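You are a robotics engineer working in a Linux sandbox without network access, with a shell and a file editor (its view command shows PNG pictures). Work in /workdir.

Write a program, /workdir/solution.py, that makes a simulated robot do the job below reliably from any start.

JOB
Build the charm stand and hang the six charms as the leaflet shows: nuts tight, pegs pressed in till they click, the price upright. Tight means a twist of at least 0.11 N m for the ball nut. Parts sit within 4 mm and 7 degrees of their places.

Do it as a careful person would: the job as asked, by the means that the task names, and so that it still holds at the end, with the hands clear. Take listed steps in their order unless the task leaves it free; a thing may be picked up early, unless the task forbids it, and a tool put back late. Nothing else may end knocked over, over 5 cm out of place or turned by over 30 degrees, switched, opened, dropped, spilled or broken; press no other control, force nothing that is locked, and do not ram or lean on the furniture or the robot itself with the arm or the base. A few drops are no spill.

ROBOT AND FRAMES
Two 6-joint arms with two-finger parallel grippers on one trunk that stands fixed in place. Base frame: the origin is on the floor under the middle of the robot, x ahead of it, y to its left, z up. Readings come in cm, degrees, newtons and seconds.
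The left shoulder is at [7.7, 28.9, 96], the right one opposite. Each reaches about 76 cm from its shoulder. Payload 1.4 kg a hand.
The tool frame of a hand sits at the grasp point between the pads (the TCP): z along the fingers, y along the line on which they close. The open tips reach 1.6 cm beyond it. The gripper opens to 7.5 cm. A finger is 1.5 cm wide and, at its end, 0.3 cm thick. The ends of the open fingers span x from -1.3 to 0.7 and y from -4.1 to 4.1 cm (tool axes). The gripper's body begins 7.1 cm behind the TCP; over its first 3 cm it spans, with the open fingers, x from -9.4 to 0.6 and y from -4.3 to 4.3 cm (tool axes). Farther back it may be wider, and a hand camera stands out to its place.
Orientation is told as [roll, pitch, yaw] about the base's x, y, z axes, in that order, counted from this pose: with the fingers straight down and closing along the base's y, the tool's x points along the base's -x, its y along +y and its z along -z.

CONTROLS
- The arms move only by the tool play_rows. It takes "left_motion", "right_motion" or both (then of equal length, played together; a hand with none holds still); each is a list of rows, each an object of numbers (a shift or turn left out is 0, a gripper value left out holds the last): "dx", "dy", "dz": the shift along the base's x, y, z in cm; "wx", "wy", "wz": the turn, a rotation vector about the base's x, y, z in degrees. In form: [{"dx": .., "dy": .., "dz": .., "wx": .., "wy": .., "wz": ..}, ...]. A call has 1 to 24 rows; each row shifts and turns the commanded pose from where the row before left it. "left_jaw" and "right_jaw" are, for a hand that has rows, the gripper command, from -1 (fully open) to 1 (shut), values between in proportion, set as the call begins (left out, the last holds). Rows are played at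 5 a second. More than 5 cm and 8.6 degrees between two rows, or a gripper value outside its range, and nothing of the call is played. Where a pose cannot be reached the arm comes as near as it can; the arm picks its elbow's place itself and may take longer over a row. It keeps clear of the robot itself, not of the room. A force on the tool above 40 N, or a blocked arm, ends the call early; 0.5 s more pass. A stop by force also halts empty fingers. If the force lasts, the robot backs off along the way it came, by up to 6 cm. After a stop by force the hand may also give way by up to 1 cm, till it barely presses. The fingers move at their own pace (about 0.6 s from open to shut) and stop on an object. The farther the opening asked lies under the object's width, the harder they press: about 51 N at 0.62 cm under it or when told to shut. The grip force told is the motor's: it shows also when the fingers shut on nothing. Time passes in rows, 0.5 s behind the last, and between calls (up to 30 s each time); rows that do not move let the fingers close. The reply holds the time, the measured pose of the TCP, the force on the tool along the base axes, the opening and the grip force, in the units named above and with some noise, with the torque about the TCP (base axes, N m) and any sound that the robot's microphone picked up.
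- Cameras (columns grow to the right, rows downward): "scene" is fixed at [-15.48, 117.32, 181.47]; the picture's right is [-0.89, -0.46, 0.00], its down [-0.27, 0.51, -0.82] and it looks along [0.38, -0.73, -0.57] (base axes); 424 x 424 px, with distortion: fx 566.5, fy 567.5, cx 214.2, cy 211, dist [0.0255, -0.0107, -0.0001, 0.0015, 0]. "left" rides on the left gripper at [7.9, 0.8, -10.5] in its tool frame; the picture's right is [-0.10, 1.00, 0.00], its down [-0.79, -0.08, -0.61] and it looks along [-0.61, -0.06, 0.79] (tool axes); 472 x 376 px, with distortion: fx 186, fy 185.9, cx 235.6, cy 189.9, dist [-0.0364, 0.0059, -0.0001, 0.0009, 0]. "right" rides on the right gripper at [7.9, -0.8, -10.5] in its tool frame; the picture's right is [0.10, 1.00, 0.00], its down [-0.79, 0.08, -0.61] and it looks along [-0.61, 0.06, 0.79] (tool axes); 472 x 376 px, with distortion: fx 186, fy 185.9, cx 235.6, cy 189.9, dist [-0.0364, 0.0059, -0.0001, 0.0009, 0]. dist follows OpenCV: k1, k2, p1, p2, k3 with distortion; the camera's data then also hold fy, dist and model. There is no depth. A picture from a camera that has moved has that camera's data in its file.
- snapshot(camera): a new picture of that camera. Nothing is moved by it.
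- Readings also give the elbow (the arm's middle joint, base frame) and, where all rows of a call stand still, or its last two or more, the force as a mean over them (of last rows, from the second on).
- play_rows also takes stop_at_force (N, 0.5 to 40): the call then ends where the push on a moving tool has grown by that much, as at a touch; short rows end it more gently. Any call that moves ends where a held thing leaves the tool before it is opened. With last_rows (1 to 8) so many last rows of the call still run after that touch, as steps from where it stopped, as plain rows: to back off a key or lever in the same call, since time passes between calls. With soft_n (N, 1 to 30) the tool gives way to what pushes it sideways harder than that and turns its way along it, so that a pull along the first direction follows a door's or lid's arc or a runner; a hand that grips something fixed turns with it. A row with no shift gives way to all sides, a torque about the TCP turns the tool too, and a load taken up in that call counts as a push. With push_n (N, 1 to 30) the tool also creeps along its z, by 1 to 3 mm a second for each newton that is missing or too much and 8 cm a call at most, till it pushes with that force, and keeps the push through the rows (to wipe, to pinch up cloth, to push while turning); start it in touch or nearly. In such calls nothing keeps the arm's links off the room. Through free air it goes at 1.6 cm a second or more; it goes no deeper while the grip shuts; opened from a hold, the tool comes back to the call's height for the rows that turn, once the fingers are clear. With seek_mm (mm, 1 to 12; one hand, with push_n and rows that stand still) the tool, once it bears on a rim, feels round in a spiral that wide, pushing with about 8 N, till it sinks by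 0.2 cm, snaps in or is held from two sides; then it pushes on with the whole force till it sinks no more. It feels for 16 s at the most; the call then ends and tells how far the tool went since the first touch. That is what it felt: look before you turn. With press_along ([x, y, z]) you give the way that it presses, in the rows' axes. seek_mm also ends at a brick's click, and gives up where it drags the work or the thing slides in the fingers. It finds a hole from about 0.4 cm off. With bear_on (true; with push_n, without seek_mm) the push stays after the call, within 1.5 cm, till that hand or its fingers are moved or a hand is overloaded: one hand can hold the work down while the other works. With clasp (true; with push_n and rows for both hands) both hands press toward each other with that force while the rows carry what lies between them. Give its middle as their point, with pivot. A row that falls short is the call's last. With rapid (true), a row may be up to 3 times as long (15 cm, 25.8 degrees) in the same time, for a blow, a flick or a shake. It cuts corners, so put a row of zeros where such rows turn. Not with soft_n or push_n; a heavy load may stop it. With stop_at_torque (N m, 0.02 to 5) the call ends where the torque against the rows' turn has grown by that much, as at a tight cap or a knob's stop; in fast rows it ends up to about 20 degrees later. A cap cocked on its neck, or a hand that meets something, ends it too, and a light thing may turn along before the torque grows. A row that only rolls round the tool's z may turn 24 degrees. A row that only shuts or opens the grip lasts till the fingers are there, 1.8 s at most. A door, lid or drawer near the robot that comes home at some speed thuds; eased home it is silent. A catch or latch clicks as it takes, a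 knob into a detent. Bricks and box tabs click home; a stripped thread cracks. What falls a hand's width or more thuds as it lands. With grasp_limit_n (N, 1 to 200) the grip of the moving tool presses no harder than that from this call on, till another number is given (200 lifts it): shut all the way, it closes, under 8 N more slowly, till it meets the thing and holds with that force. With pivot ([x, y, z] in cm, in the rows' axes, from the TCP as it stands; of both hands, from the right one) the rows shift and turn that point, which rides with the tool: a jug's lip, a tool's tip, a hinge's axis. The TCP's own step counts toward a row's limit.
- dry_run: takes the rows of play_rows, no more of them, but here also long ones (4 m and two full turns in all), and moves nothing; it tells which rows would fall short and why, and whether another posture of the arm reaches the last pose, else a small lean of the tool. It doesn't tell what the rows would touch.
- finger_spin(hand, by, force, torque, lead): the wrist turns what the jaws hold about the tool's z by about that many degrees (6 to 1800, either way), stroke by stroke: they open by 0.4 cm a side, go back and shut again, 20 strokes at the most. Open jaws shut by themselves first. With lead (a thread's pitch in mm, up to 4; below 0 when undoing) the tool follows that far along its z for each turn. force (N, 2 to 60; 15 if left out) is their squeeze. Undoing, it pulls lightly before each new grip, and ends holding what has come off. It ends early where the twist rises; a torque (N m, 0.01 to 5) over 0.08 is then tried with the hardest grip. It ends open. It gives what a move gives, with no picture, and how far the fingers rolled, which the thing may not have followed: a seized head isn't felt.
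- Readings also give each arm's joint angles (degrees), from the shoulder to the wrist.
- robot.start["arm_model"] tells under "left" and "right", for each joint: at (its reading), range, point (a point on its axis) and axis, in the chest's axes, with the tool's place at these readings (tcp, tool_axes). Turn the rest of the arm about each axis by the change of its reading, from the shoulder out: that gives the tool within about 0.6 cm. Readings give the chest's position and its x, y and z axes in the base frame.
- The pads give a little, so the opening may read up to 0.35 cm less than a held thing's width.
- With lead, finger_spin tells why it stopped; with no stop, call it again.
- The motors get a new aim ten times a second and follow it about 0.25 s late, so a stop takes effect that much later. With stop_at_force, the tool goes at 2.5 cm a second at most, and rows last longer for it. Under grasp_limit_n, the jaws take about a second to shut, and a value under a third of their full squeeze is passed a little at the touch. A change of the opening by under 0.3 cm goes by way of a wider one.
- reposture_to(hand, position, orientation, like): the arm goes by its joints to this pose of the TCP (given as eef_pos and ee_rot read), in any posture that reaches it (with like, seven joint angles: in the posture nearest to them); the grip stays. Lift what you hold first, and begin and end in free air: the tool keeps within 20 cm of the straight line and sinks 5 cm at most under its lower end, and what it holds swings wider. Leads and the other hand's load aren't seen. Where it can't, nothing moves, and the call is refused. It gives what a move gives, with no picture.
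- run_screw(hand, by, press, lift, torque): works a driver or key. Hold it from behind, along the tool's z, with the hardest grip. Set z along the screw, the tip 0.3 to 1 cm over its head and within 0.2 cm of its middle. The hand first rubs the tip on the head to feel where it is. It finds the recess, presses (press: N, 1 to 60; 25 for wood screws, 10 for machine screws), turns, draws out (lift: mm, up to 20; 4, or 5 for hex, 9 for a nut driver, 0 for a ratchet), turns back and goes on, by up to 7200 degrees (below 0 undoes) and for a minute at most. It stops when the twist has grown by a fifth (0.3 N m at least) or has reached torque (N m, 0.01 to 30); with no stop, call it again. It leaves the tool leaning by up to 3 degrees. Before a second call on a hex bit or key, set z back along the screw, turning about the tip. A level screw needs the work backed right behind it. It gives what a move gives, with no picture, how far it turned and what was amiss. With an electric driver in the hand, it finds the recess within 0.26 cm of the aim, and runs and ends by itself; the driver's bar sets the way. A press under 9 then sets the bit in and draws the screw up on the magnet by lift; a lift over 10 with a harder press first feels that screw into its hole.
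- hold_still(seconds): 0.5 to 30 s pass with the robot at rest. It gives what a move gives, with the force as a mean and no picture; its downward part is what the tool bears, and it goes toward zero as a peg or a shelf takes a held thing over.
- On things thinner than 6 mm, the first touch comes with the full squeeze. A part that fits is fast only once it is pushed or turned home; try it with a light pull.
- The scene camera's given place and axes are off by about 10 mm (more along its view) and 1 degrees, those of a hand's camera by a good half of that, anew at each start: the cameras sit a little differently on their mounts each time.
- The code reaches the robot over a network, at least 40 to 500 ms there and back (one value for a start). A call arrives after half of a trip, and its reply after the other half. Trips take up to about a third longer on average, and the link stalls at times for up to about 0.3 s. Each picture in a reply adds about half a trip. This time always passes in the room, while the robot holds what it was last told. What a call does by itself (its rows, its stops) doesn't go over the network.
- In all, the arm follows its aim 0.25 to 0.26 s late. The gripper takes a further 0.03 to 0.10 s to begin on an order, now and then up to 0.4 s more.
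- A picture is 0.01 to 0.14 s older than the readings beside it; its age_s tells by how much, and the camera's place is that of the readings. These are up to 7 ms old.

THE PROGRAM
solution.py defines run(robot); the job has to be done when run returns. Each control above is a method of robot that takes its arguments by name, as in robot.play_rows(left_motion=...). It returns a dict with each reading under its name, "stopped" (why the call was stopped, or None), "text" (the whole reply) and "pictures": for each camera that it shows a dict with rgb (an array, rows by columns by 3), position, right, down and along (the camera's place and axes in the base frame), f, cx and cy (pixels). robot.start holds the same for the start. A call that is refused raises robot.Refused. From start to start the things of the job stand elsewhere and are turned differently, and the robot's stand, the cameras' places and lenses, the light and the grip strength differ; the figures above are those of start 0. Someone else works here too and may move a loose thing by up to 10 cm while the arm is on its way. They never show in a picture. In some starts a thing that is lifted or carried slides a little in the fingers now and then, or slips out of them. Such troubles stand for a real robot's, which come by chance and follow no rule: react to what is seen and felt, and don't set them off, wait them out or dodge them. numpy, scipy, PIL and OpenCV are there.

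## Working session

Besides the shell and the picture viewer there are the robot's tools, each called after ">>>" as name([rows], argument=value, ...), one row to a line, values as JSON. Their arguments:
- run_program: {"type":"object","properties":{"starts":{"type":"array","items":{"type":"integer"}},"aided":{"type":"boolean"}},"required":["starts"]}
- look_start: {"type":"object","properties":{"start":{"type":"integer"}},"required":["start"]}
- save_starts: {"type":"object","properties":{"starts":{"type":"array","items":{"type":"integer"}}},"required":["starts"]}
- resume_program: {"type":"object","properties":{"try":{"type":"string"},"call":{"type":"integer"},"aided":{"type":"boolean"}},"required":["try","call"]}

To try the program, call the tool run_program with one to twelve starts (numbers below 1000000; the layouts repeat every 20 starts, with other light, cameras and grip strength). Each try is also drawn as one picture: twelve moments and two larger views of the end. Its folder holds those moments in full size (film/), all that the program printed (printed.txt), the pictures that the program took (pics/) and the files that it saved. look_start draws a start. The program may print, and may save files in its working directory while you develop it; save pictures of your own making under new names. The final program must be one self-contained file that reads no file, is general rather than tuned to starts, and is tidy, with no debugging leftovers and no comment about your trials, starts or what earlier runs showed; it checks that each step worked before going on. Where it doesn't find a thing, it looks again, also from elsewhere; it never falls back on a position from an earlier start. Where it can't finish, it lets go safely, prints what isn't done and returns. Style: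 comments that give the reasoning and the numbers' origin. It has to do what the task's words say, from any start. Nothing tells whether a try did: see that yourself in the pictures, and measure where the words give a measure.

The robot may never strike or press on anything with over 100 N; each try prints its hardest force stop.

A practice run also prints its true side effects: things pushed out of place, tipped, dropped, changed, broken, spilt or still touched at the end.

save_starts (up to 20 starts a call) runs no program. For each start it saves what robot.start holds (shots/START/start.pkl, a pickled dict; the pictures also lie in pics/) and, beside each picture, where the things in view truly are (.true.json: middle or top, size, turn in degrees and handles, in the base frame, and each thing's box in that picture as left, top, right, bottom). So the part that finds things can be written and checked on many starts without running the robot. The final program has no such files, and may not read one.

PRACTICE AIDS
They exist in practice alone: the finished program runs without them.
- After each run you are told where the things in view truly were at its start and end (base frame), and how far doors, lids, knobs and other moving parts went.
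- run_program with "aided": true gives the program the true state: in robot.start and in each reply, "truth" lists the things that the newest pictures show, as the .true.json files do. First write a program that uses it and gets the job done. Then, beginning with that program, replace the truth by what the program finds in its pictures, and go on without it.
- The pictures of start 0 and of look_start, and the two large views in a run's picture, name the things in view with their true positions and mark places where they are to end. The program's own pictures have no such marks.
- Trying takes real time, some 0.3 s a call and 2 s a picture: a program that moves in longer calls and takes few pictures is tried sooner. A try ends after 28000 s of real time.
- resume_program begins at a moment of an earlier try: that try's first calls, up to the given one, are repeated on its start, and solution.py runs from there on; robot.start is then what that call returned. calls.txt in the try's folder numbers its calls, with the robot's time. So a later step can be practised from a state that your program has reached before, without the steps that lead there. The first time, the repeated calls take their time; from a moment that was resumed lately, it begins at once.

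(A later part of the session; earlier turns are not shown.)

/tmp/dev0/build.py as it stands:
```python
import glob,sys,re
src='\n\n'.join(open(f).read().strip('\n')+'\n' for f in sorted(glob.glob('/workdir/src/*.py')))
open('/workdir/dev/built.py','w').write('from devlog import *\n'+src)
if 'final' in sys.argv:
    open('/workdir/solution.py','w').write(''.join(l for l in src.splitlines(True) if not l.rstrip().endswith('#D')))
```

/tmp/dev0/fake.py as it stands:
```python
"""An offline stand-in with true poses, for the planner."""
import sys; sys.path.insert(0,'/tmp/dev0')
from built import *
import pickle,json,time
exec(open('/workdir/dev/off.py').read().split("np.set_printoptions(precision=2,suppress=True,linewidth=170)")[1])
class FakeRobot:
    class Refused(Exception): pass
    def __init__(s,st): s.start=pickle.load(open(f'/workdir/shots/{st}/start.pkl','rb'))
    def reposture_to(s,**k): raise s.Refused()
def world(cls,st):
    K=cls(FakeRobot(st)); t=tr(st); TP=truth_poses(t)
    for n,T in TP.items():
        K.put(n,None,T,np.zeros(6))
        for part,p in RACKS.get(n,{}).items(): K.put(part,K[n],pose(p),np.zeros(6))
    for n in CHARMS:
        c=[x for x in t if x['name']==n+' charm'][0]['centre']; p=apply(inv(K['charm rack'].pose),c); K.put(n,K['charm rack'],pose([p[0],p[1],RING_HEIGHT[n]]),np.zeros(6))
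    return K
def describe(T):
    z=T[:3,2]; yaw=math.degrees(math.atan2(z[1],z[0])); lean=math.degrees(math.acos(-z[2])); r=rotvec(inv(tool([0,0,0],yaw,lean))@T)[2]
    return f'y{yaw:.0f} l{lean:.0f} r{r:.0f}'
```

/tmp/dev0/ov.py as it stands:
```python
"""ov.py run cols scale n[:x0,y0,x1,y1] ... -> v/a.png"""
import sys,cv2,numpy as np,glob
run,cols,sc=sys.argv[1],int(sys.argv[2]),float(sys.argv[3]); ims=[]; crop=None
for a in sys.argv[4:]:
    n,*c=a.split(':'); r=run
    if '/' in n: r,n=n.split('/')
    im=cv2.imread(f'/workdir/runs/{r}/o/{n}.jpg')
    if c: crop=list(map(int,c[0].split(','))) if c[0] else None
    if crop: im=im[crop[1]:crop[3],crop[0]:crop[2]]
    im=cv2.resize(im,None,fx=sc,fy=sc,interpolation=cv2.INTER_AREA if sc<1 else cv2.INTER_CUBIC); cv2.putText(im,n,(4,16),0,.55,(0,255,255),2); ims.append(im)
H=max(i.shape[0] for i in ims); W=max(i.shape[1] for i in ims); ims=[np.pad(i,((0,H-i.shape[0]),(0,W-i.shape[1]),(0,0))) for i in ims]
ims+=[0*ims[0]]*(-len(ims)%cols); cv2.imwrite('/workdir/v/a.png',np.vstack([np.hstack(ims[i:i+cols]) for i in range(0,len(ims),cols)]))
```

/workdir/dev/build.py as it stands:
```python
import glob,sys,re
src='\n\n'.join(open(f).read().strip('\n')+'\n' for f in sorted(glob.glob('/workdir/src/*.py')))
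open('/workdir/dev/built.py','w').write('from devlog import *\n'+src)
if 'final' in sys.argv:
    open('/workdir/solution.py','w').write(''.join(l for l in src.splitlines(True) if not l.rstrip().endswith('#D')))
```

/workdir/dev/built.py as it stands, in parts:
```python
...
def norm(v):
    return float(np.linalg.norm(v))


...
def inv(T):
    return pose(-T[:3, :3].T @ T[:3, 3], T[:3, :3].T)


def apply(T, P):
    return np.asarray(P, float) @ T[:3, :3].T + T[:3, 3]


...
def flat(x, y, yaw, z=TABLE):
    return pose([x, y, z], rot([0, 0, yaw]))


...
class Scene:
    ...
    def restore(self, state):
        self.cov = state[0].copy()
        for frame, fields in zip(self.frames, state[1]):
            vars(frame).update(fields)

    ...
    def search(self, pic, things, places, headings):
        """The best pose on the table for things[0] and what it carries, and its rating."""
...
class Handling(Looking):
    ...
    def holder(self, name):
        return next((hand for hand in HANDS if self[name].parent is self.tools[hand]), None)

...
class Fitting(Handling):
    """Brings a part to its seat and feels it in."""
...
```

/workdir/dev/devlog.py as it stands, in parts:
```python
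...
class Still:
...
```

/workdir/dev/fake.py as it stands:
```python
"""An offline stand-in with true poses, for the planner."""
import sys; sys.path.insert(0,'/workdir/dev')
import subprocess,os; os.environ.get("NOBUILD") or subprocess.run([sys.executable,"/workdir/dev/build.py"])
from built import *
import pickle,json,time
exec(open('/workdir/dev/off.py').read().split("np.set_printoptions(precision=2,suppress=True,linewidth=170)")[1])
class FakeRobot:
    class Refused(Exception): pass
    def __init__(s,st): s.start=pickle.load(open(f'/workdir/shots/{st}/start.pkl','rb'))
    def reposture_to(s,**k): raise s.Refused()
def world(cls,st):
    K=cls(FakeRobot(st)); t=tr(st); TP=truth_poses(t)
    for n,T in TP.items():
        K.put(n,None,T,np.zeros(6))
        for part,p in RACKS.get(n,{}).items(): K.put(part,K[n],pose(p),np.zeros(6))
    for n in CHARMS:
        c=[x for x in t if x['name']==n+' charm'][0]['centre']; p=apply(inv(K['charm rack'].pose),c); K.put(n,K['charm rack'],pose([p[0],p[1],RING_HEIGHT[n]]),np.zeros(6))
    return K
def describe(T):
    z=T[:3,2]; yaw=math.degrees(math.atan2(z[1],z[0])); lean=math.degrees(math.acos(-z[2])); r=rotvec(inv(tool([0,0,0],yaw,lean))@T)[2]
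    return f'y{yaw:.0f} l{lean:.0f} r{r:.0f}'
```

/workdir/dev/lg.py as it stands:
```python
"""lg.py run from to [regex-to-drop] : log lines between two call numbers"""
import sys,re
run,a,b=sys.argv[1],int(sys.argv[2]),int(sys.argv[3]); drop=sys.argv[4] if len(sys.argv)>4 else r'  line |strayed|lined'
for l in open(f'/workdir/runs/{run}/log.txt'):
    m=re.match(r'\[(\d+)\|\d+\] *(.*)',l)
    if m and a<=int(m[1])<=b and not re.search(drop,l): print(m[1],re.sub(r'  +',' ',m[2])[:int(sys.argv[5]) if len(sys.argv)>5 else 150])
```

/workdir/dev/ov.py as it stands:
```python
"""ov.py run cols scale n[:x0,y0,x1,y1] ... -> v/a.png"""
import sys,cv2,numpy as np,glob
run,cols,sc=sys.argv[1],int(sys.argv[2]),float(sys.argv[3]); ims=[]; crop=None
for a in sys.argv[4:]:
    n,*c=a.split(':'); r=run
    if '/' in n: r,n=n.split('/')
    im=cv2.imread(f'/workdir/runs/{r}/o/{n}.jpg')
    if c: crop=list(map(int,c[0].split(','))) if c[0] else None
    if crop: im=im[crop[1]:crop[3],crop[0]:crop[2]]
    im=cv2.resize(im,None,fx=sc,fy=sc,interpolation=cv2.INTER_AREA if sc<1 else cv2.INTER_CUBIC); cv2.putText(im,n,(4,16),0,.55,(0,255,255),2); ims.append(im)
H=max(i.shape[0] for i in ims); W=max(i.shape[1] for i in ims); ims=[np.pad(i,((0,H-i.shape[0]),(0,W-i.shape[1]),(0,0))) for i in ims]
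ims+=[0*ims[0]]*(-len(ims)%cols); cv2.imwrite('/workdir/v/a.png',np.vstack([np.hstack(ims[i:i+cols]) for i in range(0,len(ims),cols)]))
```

```bash
cd /workdir && python3 - <<'E'
import re,glob,numpy as np
np.set_printoptions(precision=2,suppress=True,linewidth=200)
ok=[];bad=[]
v=lambda s:np.array(list(map(float,s.split())))
for d in sorted(glob.glob('runs/033_start*')):
    for l in open(d+'/log.txt'):
        if m:=re.search(r'lined \[(.*?)\]',l): lined=v(m[1])
        if m:=re.search(r'touched \[(.*?)\]',l): t=v(m[1])
        if m:=re.search(r'PECK peg (\d) (\d+) \[(.*?)\] \[(.*?)\] \[(.*?)\]',l):
            (ok if 'True' in m[3] else bad).append(np.r_[int(d[-2:]),int(m[2]),lined[1:],t,v(m[5])])
ok=np.array(ok);bad=np.array(bad)
print('run try | lined yz | touched xyz | pressed xyz'); print(ok)
r=np.linalg.norm(bad[:,5:7],axis=1); print(len(bad),np.sort(r)); print(bad[r<0.17])
E
```

```text
run try | lined yz | touched xyz | pressed xyz
[[21.    0.   -0.02  0.1   0.06 -0.02 -0.12  1.05  0.27 -0.15]
 [21.    0.   -0.05 -0.   -0.07  0.24 -0.21  0.8   0.02 -0.17]
 [21.    1.   -0.1   0.04  0.1  -0.01 -0.05  0.62  0.07 -0.04]
 [22.   18.    0.3   0.05  0.1   0.4  -0.26  0.76  0.79 -0.22]
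 [22.    6.    0.05 -0.01 -0.04  0.17 -0.38  0.29  0.48 -0.32]
 [22.    0.   -0.01 -0.06  0.1  -0.02 -0.05  0.62  0.05 -0.03]
 [23.    0.   -0.15  0.04  0.09  0.09 -0.06  0.46  0.41 -0.3 ]
 [23.    0.   -0.1  -0.07  0.02  0.14 -0.23  0.58  0.31 -0.38]
 [23.    0.   -0.12 -0.05 -0.02  0.08 -0.13  0.61  0.08 -0.06]
 [23.    0.   -0.14 -0.09  0.07  0.13 -0.12  0.43  0.26 -0.12]
 [23.    0.   -0.04  0.09  0.01  0.19 -0.18  0.5   0.35 -0.17]
 [23.    0.   -0.09 -0.05  0.18  0.03 -0.05  0.49  0.13 -0.01]
 [26.    0.   -0.04  0.04  0.04 -0.06 -0.08  0.68  0.06 -0.12]
 [26.    0.   -0.07 -0.02 -0.08 -0.16 -0.16  0.59 -0.05 -0.21]
 [26.   12.   -0.12 -0.03 -0.08  0.01 -0.04  0.23 -0.07 -0.02]
 [26.    0.   -0.02 -0.08  0.08 -0.03 -0.05  0.6  -0.02 -0.07]
 [27.    3.    0.03 -0.01  0.16  0.08 -0.21  0.56  0.   -0.22]
 [27.    5.    0.19 -0.11 -0.11 -0.18 -0.13  0.25 -0.14 -0.41]
 [27.    0.    0.08  0.09  0.03 -0.14 -0.03  0.47 -0.21 -0.06]
 [28.    0.    0.12  0.    0.18  0.14  0.01  0.7   0.03  0.03]
 [28.    0.    0.12 -0.    0.15  0.08  0.03  0.48 -0.15  0.03]
 [28.    0.    0.13 -0.1   0.18  0.11  0.09  0.79  0.26  0.08]
 [28.    0.    0.12 -0.03  0.08 -0.04  0.04  0.65 -0.25 -0.01]
 [29.    0.    0.08  0.11  0.    0.41 -0.04  1.21 -2.67 -0.05]
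 [34.    0.   -0.09 -0.02  0.08  0.01 -0.2   0.84  0.09 -0.23]
 [34.    0.    0.03 -0.05 -0.    0.02 -0.1   0.97  0.09 -0.21]
 [34.    0.   -0.06  0.   -0.09 -0.17  0.06  0.87 -0.34  0.15]
 [34.    0.   -0.01  0.06 -0.02 -0.1   0.05  0.54  0.06 -0.09]]
69 [0.01 0.03 0.04 0.04 0.05 0.06 0.06 0.12 0.12 0.12 0.13 0.14 0.15 0.19 0.19 0.2  0.2  0.21 0.22 0.23 0.23 0.23 0.23 0.24 0.25 0.26 0.26 0.26 0.26 0.27 0.28 0.3  0.3  0.3  0.31 0.31 0.31 0.32 0.33
 0.33 0.34 0.35 0.35 0.36 0.37 0.37 0.37 0.37 0.38 0.38 0.38 0.38 0.39 0.39 0.4  0.41 0.41 0.42 0.42 0.42 0.44 0.44 0.44 0.45 0.45 0.5  0.5  0.57 0.58]
[[26.    0.    0.02 -0.04 -0.27 -0.11 -0.04  0.14 -0.25 -0.04]
 [26.    3.   -0.09  0.01 -0.28 -0.04 -0.05 -0.04 -0.33 -0.04]
 [26.   15.   -0.11  0.09 -0.08  0.01  0.    0.2  -0.1  -0.01]
 [26.   18.    0.12 -0.01 -0.23  0.04 -0.11 -0.06 -0.32 -0.02]
 [26.   19.   -0.1   0.24 -0.43 -0.13  0.06 -0.44 -0.13 -0.27]
 [26.    0.    0.01 -0.03 -0.42 -0.05 -0.02 -0.08 -0.28  0.02]
 [26.    2.   -0.1   0.03 -0.11  0.04 -0.01 -0.08 -0.1  -0.01]
 [26.    4.    0.04 -0.04 -0.08  0.15 -0.03 -0.07  0.01 -0.07]
 [26.    5.    0.05 -0.07 -0.11  0.11 -0.04 -0.07 -0.   -0.09]
 [26.    6.   -0.09 -0.04 -0.06  0.06  0.    0.18  0.05 -0.02]
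 [26.    8.    0.02  0.11 -0.08  0.12 -0.04 -0.04 -0.03  0.01]
 [26.    9.   -0.06  0.1  -0.07 -0.02 -0.02  0.17 -0.12 -0.07]
 [27.    3.    0.18 -0.01 -0.15  0.04 -0.01 -0.18 -0.03 -0.23]]
```

```bash
cd /workdir/dev && cat > t11.py <<'E'
import os; os.environ['NOBUILD']='1'
from fake import *
import glob
fresh=Fitting(Still())
for st,lo,hi in ((34,128,200),(22,150,215),(27,290,345)):
    last=None; print('==',st)
    for n in range(lo,hi):
        f=f'/workdir/runs/033_start{st}/o/{n}.pkl'
        if not os.path.exists(f): break
        K,(p,t)=restore(f,fresh); rail=[x for x in t if x['name']=='peg rail']; pegs=[x for x in t if x['name']=='charm peg' and x['centre'][2]>85]
        if not rail or not pegs: continue
        R=flat(*rail[0]['centre'][:2],rail[0]['yaw']+90,rail[0]['centre'][2])
        cur=[(round(float(apply(inv(R),x['centre'])[0]),1),round(float(apply(inv(R),x['centre'])[1])),x['yaw']-rail[0]['yaw'],x['tilt']-rail[0]['tilt'],'H' if any(K.holder(f'peg {i}') and norm(apply(K[f'peg {i}'].pose,(-1.85,0,0))-x['centre'])<2 for i in range(6)) else '') for x in pegs]
        if cur!=last: print(n,cur)
        last=cur
E
python3 t11.py 2>&1 | awk 'NR<75' | cut -c1-100
```

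```text
== 34
138 [(-6.3, -12, -1.0, 1, 'H')]
140 [(-4.4, -12, 0.0, 1, 'H')]
141 [(-4.4, -11, 1.0, 1, 'H')]
142 [(-3.7, -12, 0.0, 2, 'H')]
144 [(-3.2, -11, 0.0, 0, 'H')]
146 [(-2.8, -12, 0.0, 0, '')]
151 [(-2.8, -12, 0.0, 0, ''), (-6.2, -7, -30.0, 2, 'H')]
152 [(-2.8, -12, 0.0, 0, ''), (-6.2, -7, -29.0, 2, 'H')]
153 [(-2.8, -12, 0.0, 0, ''), (-4.4, -7, -26.0, 2, 'H')]
155 [(-2.7, -11, 2.0, 0, ''), (-3.9, -7, -20.0, 3, 'H')]
157 [(-2.7, -12, 0.0, 0, ''), (-3.2, -7, -15.0, 1, 'H')]
158 [(-2.7, -12, 0.0, 0, ''), (-3.2, -7, -14.0, 1, 'H')]
159 [(-2.7, -11, 0.0, 0, ''), (-2.7, -7, 0.0, 0, '')]
164 [(-2.7, -11, 0.0, 0, ''), (-2.7, -7, 0.0, 0, ''), (-6.4, -2, 2.0, -1, 'H')]
166 [(-2.7, -11, 0.0, 0, ''), (-2.7, -7, 0.0, 0, ''), (-4.2, -2, 5.0, -1, 'H')]
168 [(-2.7, -12, 3.0, 0, ''), (-2.7, -7, 36.0, 0, ''), (-3.9, -2, 7.0, 1, 'H')]
170 [(-2.7, -12, 3.0, 0, ''), (-2.7, -7, 32.0, 0, ''), (-3.3, -3, 8.0, 1, 'H')]
171 [(-2.7, -12, 2.0, 0, ''), (-2.7, -7, 32.0, 0, ''), (-3.3, -3, 8.0, 1, 'H')]
172 [(-2.7, -11, 0.0, 0, ''), (-2.7, -7, -1.0, 0, ''), (-2.7, -2, 3.0, 0, '')]
177 [(-2.7, -12, 0.0, 1, ''), (-2.7, -7, 8.0, -1, ''), (-2.7, -2, 2.0, 0, ''), (-6.2, 2, -6.0, 2, 'H
178 [(-2.7, -12, 0.0, 1, ''), (-2.7, -7, 7.0, 0, ''), (-2.7, -2, 2.0, 0, ''), (-6.2, 2, -4.0, 2, 'H'
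179 [(-2.7, -12, 0.0, 1, ''), (-2.7, -7, 7.0, 0, ''), (-2.7, -2, 2.0, 0, ''), (-4.4, 2, -5.0, 1, 'H'
181 [(-2.7, -12, 3.0, 1, ''), (-2.7, -7, 35.0, 0, ''), (-2.7, -2, 9.0, 0, ''), (-3.9, 2, -3.0, 3, 'H
182 [(-2.7, -12, 3.0, 1, ''), (-2.7, -7, 35.0, 0, ''), (-2.7, -2, 9.0, 0, ''), (-3.8, 2, -3.0, 3, 'H
183 [(-2.7, -12, 1.0, 0, ''), (-2.7, -7, 26.0, -1, ''), (-2.7, -2, 6.0, 0, ''), (-3.2, 2, 0.0, 1, 'H
185 [(-2.7, -12, 0.0, 1, ''), (-2.8, -7, 4.0, 0, ''), (-2.7, -2, 1.0, 0, ''), (-2.7, 2, 1.0, 0, '')]
187 [(-2.7, -12, 0.0, 0, ''), (-2.8, -7, 4.0, 0, ''), (-2.7, -2, 1.0, 0, '')]
191 [(-2.7, -12, 0.0, 0, ''), (-2.8, -7, 4.0, 0, '')]
== 22
150 [(-3.9, -12, -4.0, 2, '')]
152 [(-4.2, -12, -2.0, -1, 'H')]
154 [(-3.9, -12, -4.0, 2, '')]
158 [(-4.3, -12, -2.0, -1, '')]
160 [(-4.0, -12, -3.0, 2, '')]
162 [(-3.9, -12, -4.0, 2, '')]
164 [(-4.2, -12, -1.0, -1, '')]
166 [(-3.9, -12, -3.0, 2, 'H')]
167 [(-3.9, -12, -3.0, 2, '')]
170 [(-4.3, -12, -1.0, -1, '')]
171 [(-4.4, -12, -1.0, -1, '')]
172 [(-4.0, -12, -3.0, 2, '')]
174 [(-3.9, -12, -4.0, 2, '')]
176 [(-4.2, -12, -1.0, -1, '')]
178 [(-3.8, -12, -3.0, 2, '')]
180 [(-3.9, -12, -4.0, 2, '')]
182 [(-4.3, -12, -2.0, -1, '')]
184 [(-3.8, -12, -2.0, 2, '')]
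186 [(-3.9, -12, -3.0, 2, '')]
188 [(-4.2, -12, -1.0, -1, '')]
189 [(-4.3, -12, -1.0, -1, '')]
190 [(-3.7, -11, -2.0, 2, '')]
191 [(-3.8, -11, -2.0, 2, '')]
192 [(-3.4, -11, -3.0, 1, '')]
193 [(-3.3, -11, -3.0, 1, '')]
194 [(-2.7, -11, -1.0, 0, '')]
199 [(-2.7, -11, -1.0, 0, ''), (-6.1, -7, 3.0, 0, 'H')]
200 [(-2.7, -11, -1.0, 0, ''), (-6.0, -7, 1.0, 0, 'H')]
201 [(-2.7, -11, -1.0, 0, ''), (-4.6, -7, 4.0, 0, 'H')]
203 [(-2.8, -11, 0.0, 0, ''), (-3.9, -7, -3.0, 1, '')]
204 [(-2.8, -11, 0.0, 0, ''), (-3.9, -7, -3.0, 1, 'H')]
205 [(-2.6, -11, 1.0, 0, ''), (-3.8, -7, -3.0, 2, '')]
207 [(-2.6, -12, -1.0, 0, ''), (-4.7, -7, -1.0, 0, 'H')]
209 [(-2.7, -11, 1.0, 0, ''), (-3.9, -7, -4.0, 2, '')]
211 [(-2.7, -11, 2.0, 1, ''), (-3.8, -7, -4.0, 3, '')]
212 [(-2.7, -11, 2.0, 0, ''), (-3.8, -7, -4.0, 2, '')]
213 [(-2.6, -12, 0.0, 0, ''), (-4.6, -7, -1.0, 0, 'H')]
== 27
290 [(-2.6, 12, 0.0, 0, ''), (-4.7, -11, 9.0, -4, '')]
291 [(-2.6, 12, 0.0, 0, ''), (-3.8, -11, 8.0, -1, '')]
292 [(-2.7, 11, 0.0, 0, ''), (-3.8, -11, 8.0, -1, '')]
293 [(-2.7, 11, 0.0, 0, ''), (-3.9, -11, 9.0, -2, '')]
295 [(-2.7, 11, 0.0, 0, ''), (-4.8, -11, 9.0, -4, '')]
297 [(-2.7, 11, 0.0, 0, ''), (-3.9, -11, 9.0, -2, '')]
```

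```bash
cd /workdir && python3 dev/lg.py 033_start27 1098 1135 'strayed|STEP|DONE|line|LOOK \d+ \w+ *$' 130 | head -32; echo; python3 dev/lg.py 033_start26 232 297 'strayed|STEP|DONE|line|LOOK \d+ \w+ *$' 130 | head -30
```

```text
1100 LOOK 265 right peg0:0.53/64
1100 PLACED peg 0 80 0.59 [ 0.02 -0. -0.09] [ 0. 0.51 -0.63] [(60.8, -2.2, 89.5, -103.0, 91), (60.7, 9.6, 89.5, -103.0, 90)] [(58.8, -1
1100 CHECKPOINT peg_1 call 1100
1100 CHECKPOINT stand_within_reach call 1100
1100 peg plans [[(4.8, 'peg 5', 'right'), (6.0, 'peg 1', 'left')], [(5.3, 'peg 1', 'left'), (6.7, 'peg 5', 'right')]]
1100 PLAN peg 1 left [-4.98 0. 0.67] [ 0.77 0. -0.64] False
1104 LOOK 266 left peg1:0.55/11 peg3:0.50/14 cloud:0.00/8
1104 CHECK peg 1 11 0.55
1106 LOOK 267 left peg1:0.50/10 peg3:0.50/14 cloud:0.00/11
1106 CHECK peg 1 10 0.5
1107 at grip [0.14 0.03 0.06] [-0.18 0.23 0.42]
1108 clasp peg 1 left 1.47 of 1.4
1110 LOOK 268 left plinth:0.37/97 pegrack:0.00/124 peg1:0.60/10 peg2:0.06/32 peg3:0.11/37 peg4:0.02/42 peg5:0.00/46 charmrack:0.45/31 c
1110 PICKED peg 1 10 0.6
1112 LOOK 269 left pegrack:0.00/26 peg0:0.20/30 peg1:0.45/11 peg2:0.00/26 peg3:0.00/75 peg4:0.00/49 peg5:0.00/26 nut1:0.31/13 cloud:0.3
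1113 !! play_rows heard: thud, thud, thud
1114 surprise peg 1 1.1 10.25 15.93
1114 LOOK 270 right pegrack:0.00/8 peg1:0.87/45
1116 LOOK 271 left pegrack:0.00/9 peg0:0.29/28 peg3:0.00/39 peg4:0.00/41 peg5:0.00/6
1117 surprise peg 1 1.89 7.44 6.35
1117 LOOK 272 right pegrack:0.00/22 peg1:0.76/41
1123 LOOK 273 left peg0:0.30/27 peg1:0.50/8 peg3:0.00/16 peg4:0.00/32
1124 LOOK 274 right pegrack:0.00/21 peg1:0.41/44
1124 touched [-0.19 -0.21 -0.11]
1127 !! play_rows stopped in row 6 (right hand): the arm was blocked (hand on something outside); the commanded pose is now the measure
1130 LOOK 275 left peg0:0.21/29 peg1:0.38/8 peg3:0.00/24 peg4:0.00/32
1131 LOOK 276 right pegrack:0.00/28 peg1:0.58/66
1135 LOOK 277 left pegrack:0.00/12 peg0:0.40/30 peg1:0.44/9 peg3:0.00/48 peg4:0.00/48 peg5:0.00/12 house:0.57/14

232 surprise plinth 7.08 13.69 2.85
232 LOOK 77 right plinth:0.43/23 kitrack:0.37/97 price:0.00/20
232 PLACED rail 206 0.97 [0.05 0.07 0.14] [-0.02 0.01 0.11] [(58.9, -5.6, 89.5, -90.0, 90)] [(56.7, -5.7, 74.9, -90.0, 0)]
232 CHECKPOINT rail call 232
232 PLAN price left [-0.36 0. 3.69] [ 0.64 0. -0.77] False
235 LOOK 78 left star:0.57/7 house:0.43/7
235 CHECK price 52 1.0
237 LOOK 79 left star:0.57/7
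237 CHECK price 58 0.98
238 at grip [-0.17 0.13 0.04] [-0.1 -0.23 -0.07]
239 clasp price left 5.89 of 6.0
241 surprise price 4.63 10.71 25.87
241 LOOK 80 left price:0.87/82 house:0.43/7
241 PICKED price 82 0.87
241 FAILED install ('price',) no way to hold it Traceback (most recent call last):
246 LOOK 81 left price:1.00/92 star:0.50/6 house:0.57/7
247 LOOK 82 right price:0.40/15
250 LOOK 83 left price:1.00/94 house:0.33/6
251 surprise peg rack 3.69 8.92 3.88
251 surprise kit rack 7.03 13.05 3.43
251 LOOK 84 right peg1:0.58/19 rail:0.60/42 star:0.45/11
251 FAILED install ('price',) no way to hold it Traceback (most recent call last):
255 LOOK 85 left price:1.00/92 house:0.50/6
256 LOOK 86 right peg1:0.58/19 cloud:0.43/7
257 LOOK 87 left price:1.00/92
258 LOOK 88 right peg1:0.58/19 cloud:0.57/7
258 PLAN price left [ 0.22 -0. 5.49] [ 0.61 0.01 -0.79] [ 44.52 5.05 107.33]
262 surprise plinth 9.83 14.77 9.82
262 LOOK 89 right price:0.78/9
262 CHECK price 9 0.78
```

```bash
cd /workdir && python3 dev/lg.py 033_start26 262 297 'strayed|STEP|DONE|line|LOOK \d+ \w+ *$' 130 | head -24;  python3 dev/lg.py 033_start20 565 625 'strayed|STEP|DONE|line|LOOK|surprise' 190 | head -16; python3 dev/ov.py 033_start26 3 0.62 79 80 89 033_start20/98 033_start20/99 033_start20/100; grep -m3 -A3 "PLAN price" runs/033_start20/log.txt | grep LOOK
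```

```text
262 surprise plinth 9.83 14.77 9.82
262 LOOK 89 right price:0.78/9
262 CHECK price 9 0.78
264 LOOK 90 right price:0.82/11
264 CHECK price 11 0.82
267 at grip [ 0.41 -2.88 -1.13] [ 3.58 -0.53 2.34]
268 clasp price right 0.0 of 0.5
268 FAILED install ('price',) the fingers missed it pt
272 surprise price 15.12 19.43 2.45
272 LOOK 91 left price:0.99/83
273 LOOK 92 right price:0.84/19
277 LOOK 93 left price:0.99/96 house:0.50/6
278 LOOK 94 right star:0.45/11
280 LOOK 95 left price:1.00/85 house:0.42/12
282 LOOK 96 right price:1.00/19
284 LOOK 97 left price:1.00/89
285 LOOK 98 right price:0.68/19
289 LOOK 99 left price:0.95/62
290 LOOK 100 right price:0.91/11
290 PECK price 0 [ True True] [-0.01 -0.01 0.01 -0.01 -0.01 0.01] [ 0.02 0.02 -0.52 -0.05 0.03 -0.59] [(53.3, -5.6, 77.6, -90.0, 1)]
296 LOOK 101 left cloud:0.29/7 house:0.22/18
297 LOOK 102 right pegrack:0.56/25 nut0:0.57/7
297 PLACED price 56 0.96 [ 0. -0.03 -0.04] [ 0.17 0.06 -0.25] [(53.3, -5.7, 77.1, -90.0, 0)] [(56.7, -5.6, 74.9, -90.0, 0)]
297 CHECKPOINT price call 297
565 CHECKPOINT nut_1_tight call 565
565 PLAN price left [-0.37 0. 3.63] [ 0.77 0. -0.64] False
567 CHECK price 51 0.98
569 CHECK price 58 0.93
570 at grip [-0.04 -0.16 0.09] [ 0.19 0.34 -0.07]
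571 clasp price left 5.9 of 6.0
573 PICKED price 77 0.99
587 PECK price 0 [False False] [-0.01 0. 0.01 -0.01 0. 0.01] [-0.03 -0.03 -0.08 0. -0.03 -0.03] [(61.0, -5.1, 78.1, -95.0, 1)]
599 PECK price 1 [False False] [ 0.15 -0.02 -0.06 0.16 -0.02 -0.06] [ 0.23 -0.09 -0.02 0.19 -0.08 -0.02] [(61.2, -5.2, 78.2, -96.0, 1)]
604 PECK price 2 [False False] [ 0.21 -0.04 -0.06 0.21 -0.04 -0.06] [ 0.41 -0.15 0. 0.35 -0.14 0. ] [(61.3, -5.3, 78.2, -96.0, 1)]
616 PECK price 3 [False False] [-0.14 0.01 -0.01 -0.14 0.01 -0.01] [ 0.71 -0.61 -0.01 0.79 -0.62 0.12] [(61.7, -5.6, 78.3, -94.0, 2)]
622 PECK price 4 [False False] [-0.14 0.01 -0.01 -0.14 0.01 -0.01] [-0.14 0. -0.04 -0.05 -0.01 0.02] [(60.9, -5.1, 78.2, -94.0, 2)]
[567|1349] LOOK 122 left 
[569|1352] LOOK 123 left 
[751|1585] LOOK 173 right price:0.73/15
```

```bash
cd /workdir && python3 dev/lg.py 033_start20 599 616 'strayed|STEP|DONE|LOOK|surprise' 130 | head -16;  grep -E "^\[(60[0-9]|61[0-6])\|" runs/033_start20/trace.txt | sed -E 's/ +/ /g' | cut -c1-150; python3 dev/ov.py 033_start26 3 0.62 79 80 89 033_start20/125 033_start20/128 033_start20/129
```

```text
599 PECK price 1 [False False] [ 0.15 -0.02 -0.06 0.16 -0.02 -0.06] [ 0.23 -0.09 -0.02 0.19 -0.08 -0.02] [(61.2, -5.2, 78.2, -96.0, 1)
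599 line [ 0.01 -0.02 0. -0.02 -0.01 0. ] [-0.47 -0.49]
600 line [-0.01 -0.03 0. -0.04 -0.03 0. ] [-0.21 -0.21]
600 lined [ 0.28 -0.13 0.23 0.24 -0.13 0.23] [0.07 0.05 0.04]
604 PECK price 2 [False False] [ 0.21 -0.04 -0.06 0.21 -0.04 -0.06] [ 0.41 -0.15 0. 0.35 -0.14 0. ] [(61.3, -5.3, 78.2, -96.0, 1)]
604 line [ 0.58 -0.15 0. 0.53 -0.15 0. ] [-0.43 -0.45]
605 line [ 0.17 -0.13 0. 0.19 -0.12 0. ] [0.79 0.93]
606 line [-0.23 0.23 0. -0.18 0.23 0. ] [-0.32 -0.27]
607 line [ 0.18 -0.17 0. 0.25 -0.16 0. ] [-0.29 -0.15]
608 line [ 0.07 -0.09 0. 0.15 -0.08 0. ] [-0.43 -0.32]
609 line [ 0.3 -0.01 0. 0.27 -0.01 0. ] [0.35 0.35]
610 line [ 0.23 -0.17 0. 0.25 -0.17 0. ] [1.03 1.17]
611 line [-0.3 0.26 0. -0.24 0.26 0. ] [-0.32 -0.3 ]
612 lined [ 0.35 -0.37 0.15 0.46 -0.37 0.27] [0.11 0.1 0.1 ]
616 PECK price 3 [False False] [-0.14 0.01 -0.01 -0.14 0.01 -0.01] [ 0.71 -0.61 -0.01 0.79 -0.62 0.12] [(61.7, -5.6, 78.3, -94.0, 2)]
616 line [ 0.78 -0.56 0. 0.84 -0.55 0. ] [-0.44 -0.33]
[600|1400] left 0 aim [61.18 -5.53 80.19] miss [-0.06 0.02 -0.21] dq [ 0. 0.18 0. 0.03 -0.06 0.05] q [ 37. 70. 47. 17. 114. 23.] w 5.9
[601|1402] left 0 aim [60.94 -5.38 79.09] miss [ 0.25 -0.18 0.74] dq [ 0. -0.43 -0.38 -0.05 0.02 -0.01] q [ 37. 71. 46. 17. 114. 23.] w 5.9
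[604|1404] left 0 aim [61.25 -5.61 80.21] miss [-0.04 0.06 -0.46] dq [ 0. 0.82 -0.9 0.66 0.07 -0.07] q [ 37. 71. 46. 17. 114. 23.] w 5.9
[605|1406] left 0 aim [60.81 -5.4 80.18] miss [ 0.33 -0.27 0.86] dq [ 0. -0.25 -0.92 0.1 -0.16 -0.39] q [ 37. 69. 47. 17. 113. 24.] w 5.9
[606|1407] left 0 aim [60.81 -5.42 80.19] miss [-0.24 0.24 -0.31] dq [ 0. -0.26 0.9 0.02 0.2 0.17] q [ 37. 69. 49. 17. 114. 24.] w 5.9
[607|1408] left 0 aim [60.82 -5.41 80.18] miss [ 0.15 -0.13 -0.23] dq [ 0. 0.76 -0.89 -0.04 -0.03 0.12] q [ 37. 70. 47. 17. 114. 25.] w 5.9
[608|1410] left 0 aim [60.83 -5.42 80.17] miss [ 0.03 -0.04 -0.37] dq [ 0. 0.89 -1.14 0.62 0.02 0.21] q [ 37. 70. 47. 18. 114. 25.] w 5.9
[609|1411] left 0 aim [60.85 -5.52 80.17] miss [ 0.32 -0.05 0.34] dq [-0.14 0.3 -1.12 0.3 -0.03 -0.16] q [ 37. 70. 46. 18. 114. 23.] w 5.9
[610|1413] left 0 aim [60.86 -5.45 80.17] miss [ 0.42 -0.33 1.09] dq [ 0. -0.39 -0.96 -0.07 -0.1 -0.28] q [ 37. 69. 46. 18. 114. 24.] w 5.9
[611|1414] left 0 aim [60.85 -5.45 80.17] miss [-0.3 0.27 -0.33] dq [ 0. -0.34 1.01 0.15 0.16 0.24] q [ 37. 69. 48. 18. 114. 24.] w 5.9
[612|1415] left 0 aim [60.87 -5.45 80.16] miss [ 0.42 -0.3 -0.29] dq [ 0. 2. -3.17 0.87 0.11 0.22] q [ 37. 72. 44. 19. 114. 25.] w 5.9
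[613|1416] left 0 aim [61.11 -5.61 79. ] miss [ 0.43 -0.34 0.83] dq [ 0. 0.29 -1.94 0.59 -0.03 -0.01] q [ 37. 73. 42. 20. 114. 25.] w 5.9
[616|1419] left 0 aim [61.62 -6.03 80.23] miss [-0.12 0.11 -0.45] dq [ 0. 0.58 -0.53 0.66 0.04 -0.01] q [ 37. 73. 41. 20. 114. 25.] w 5.9
```

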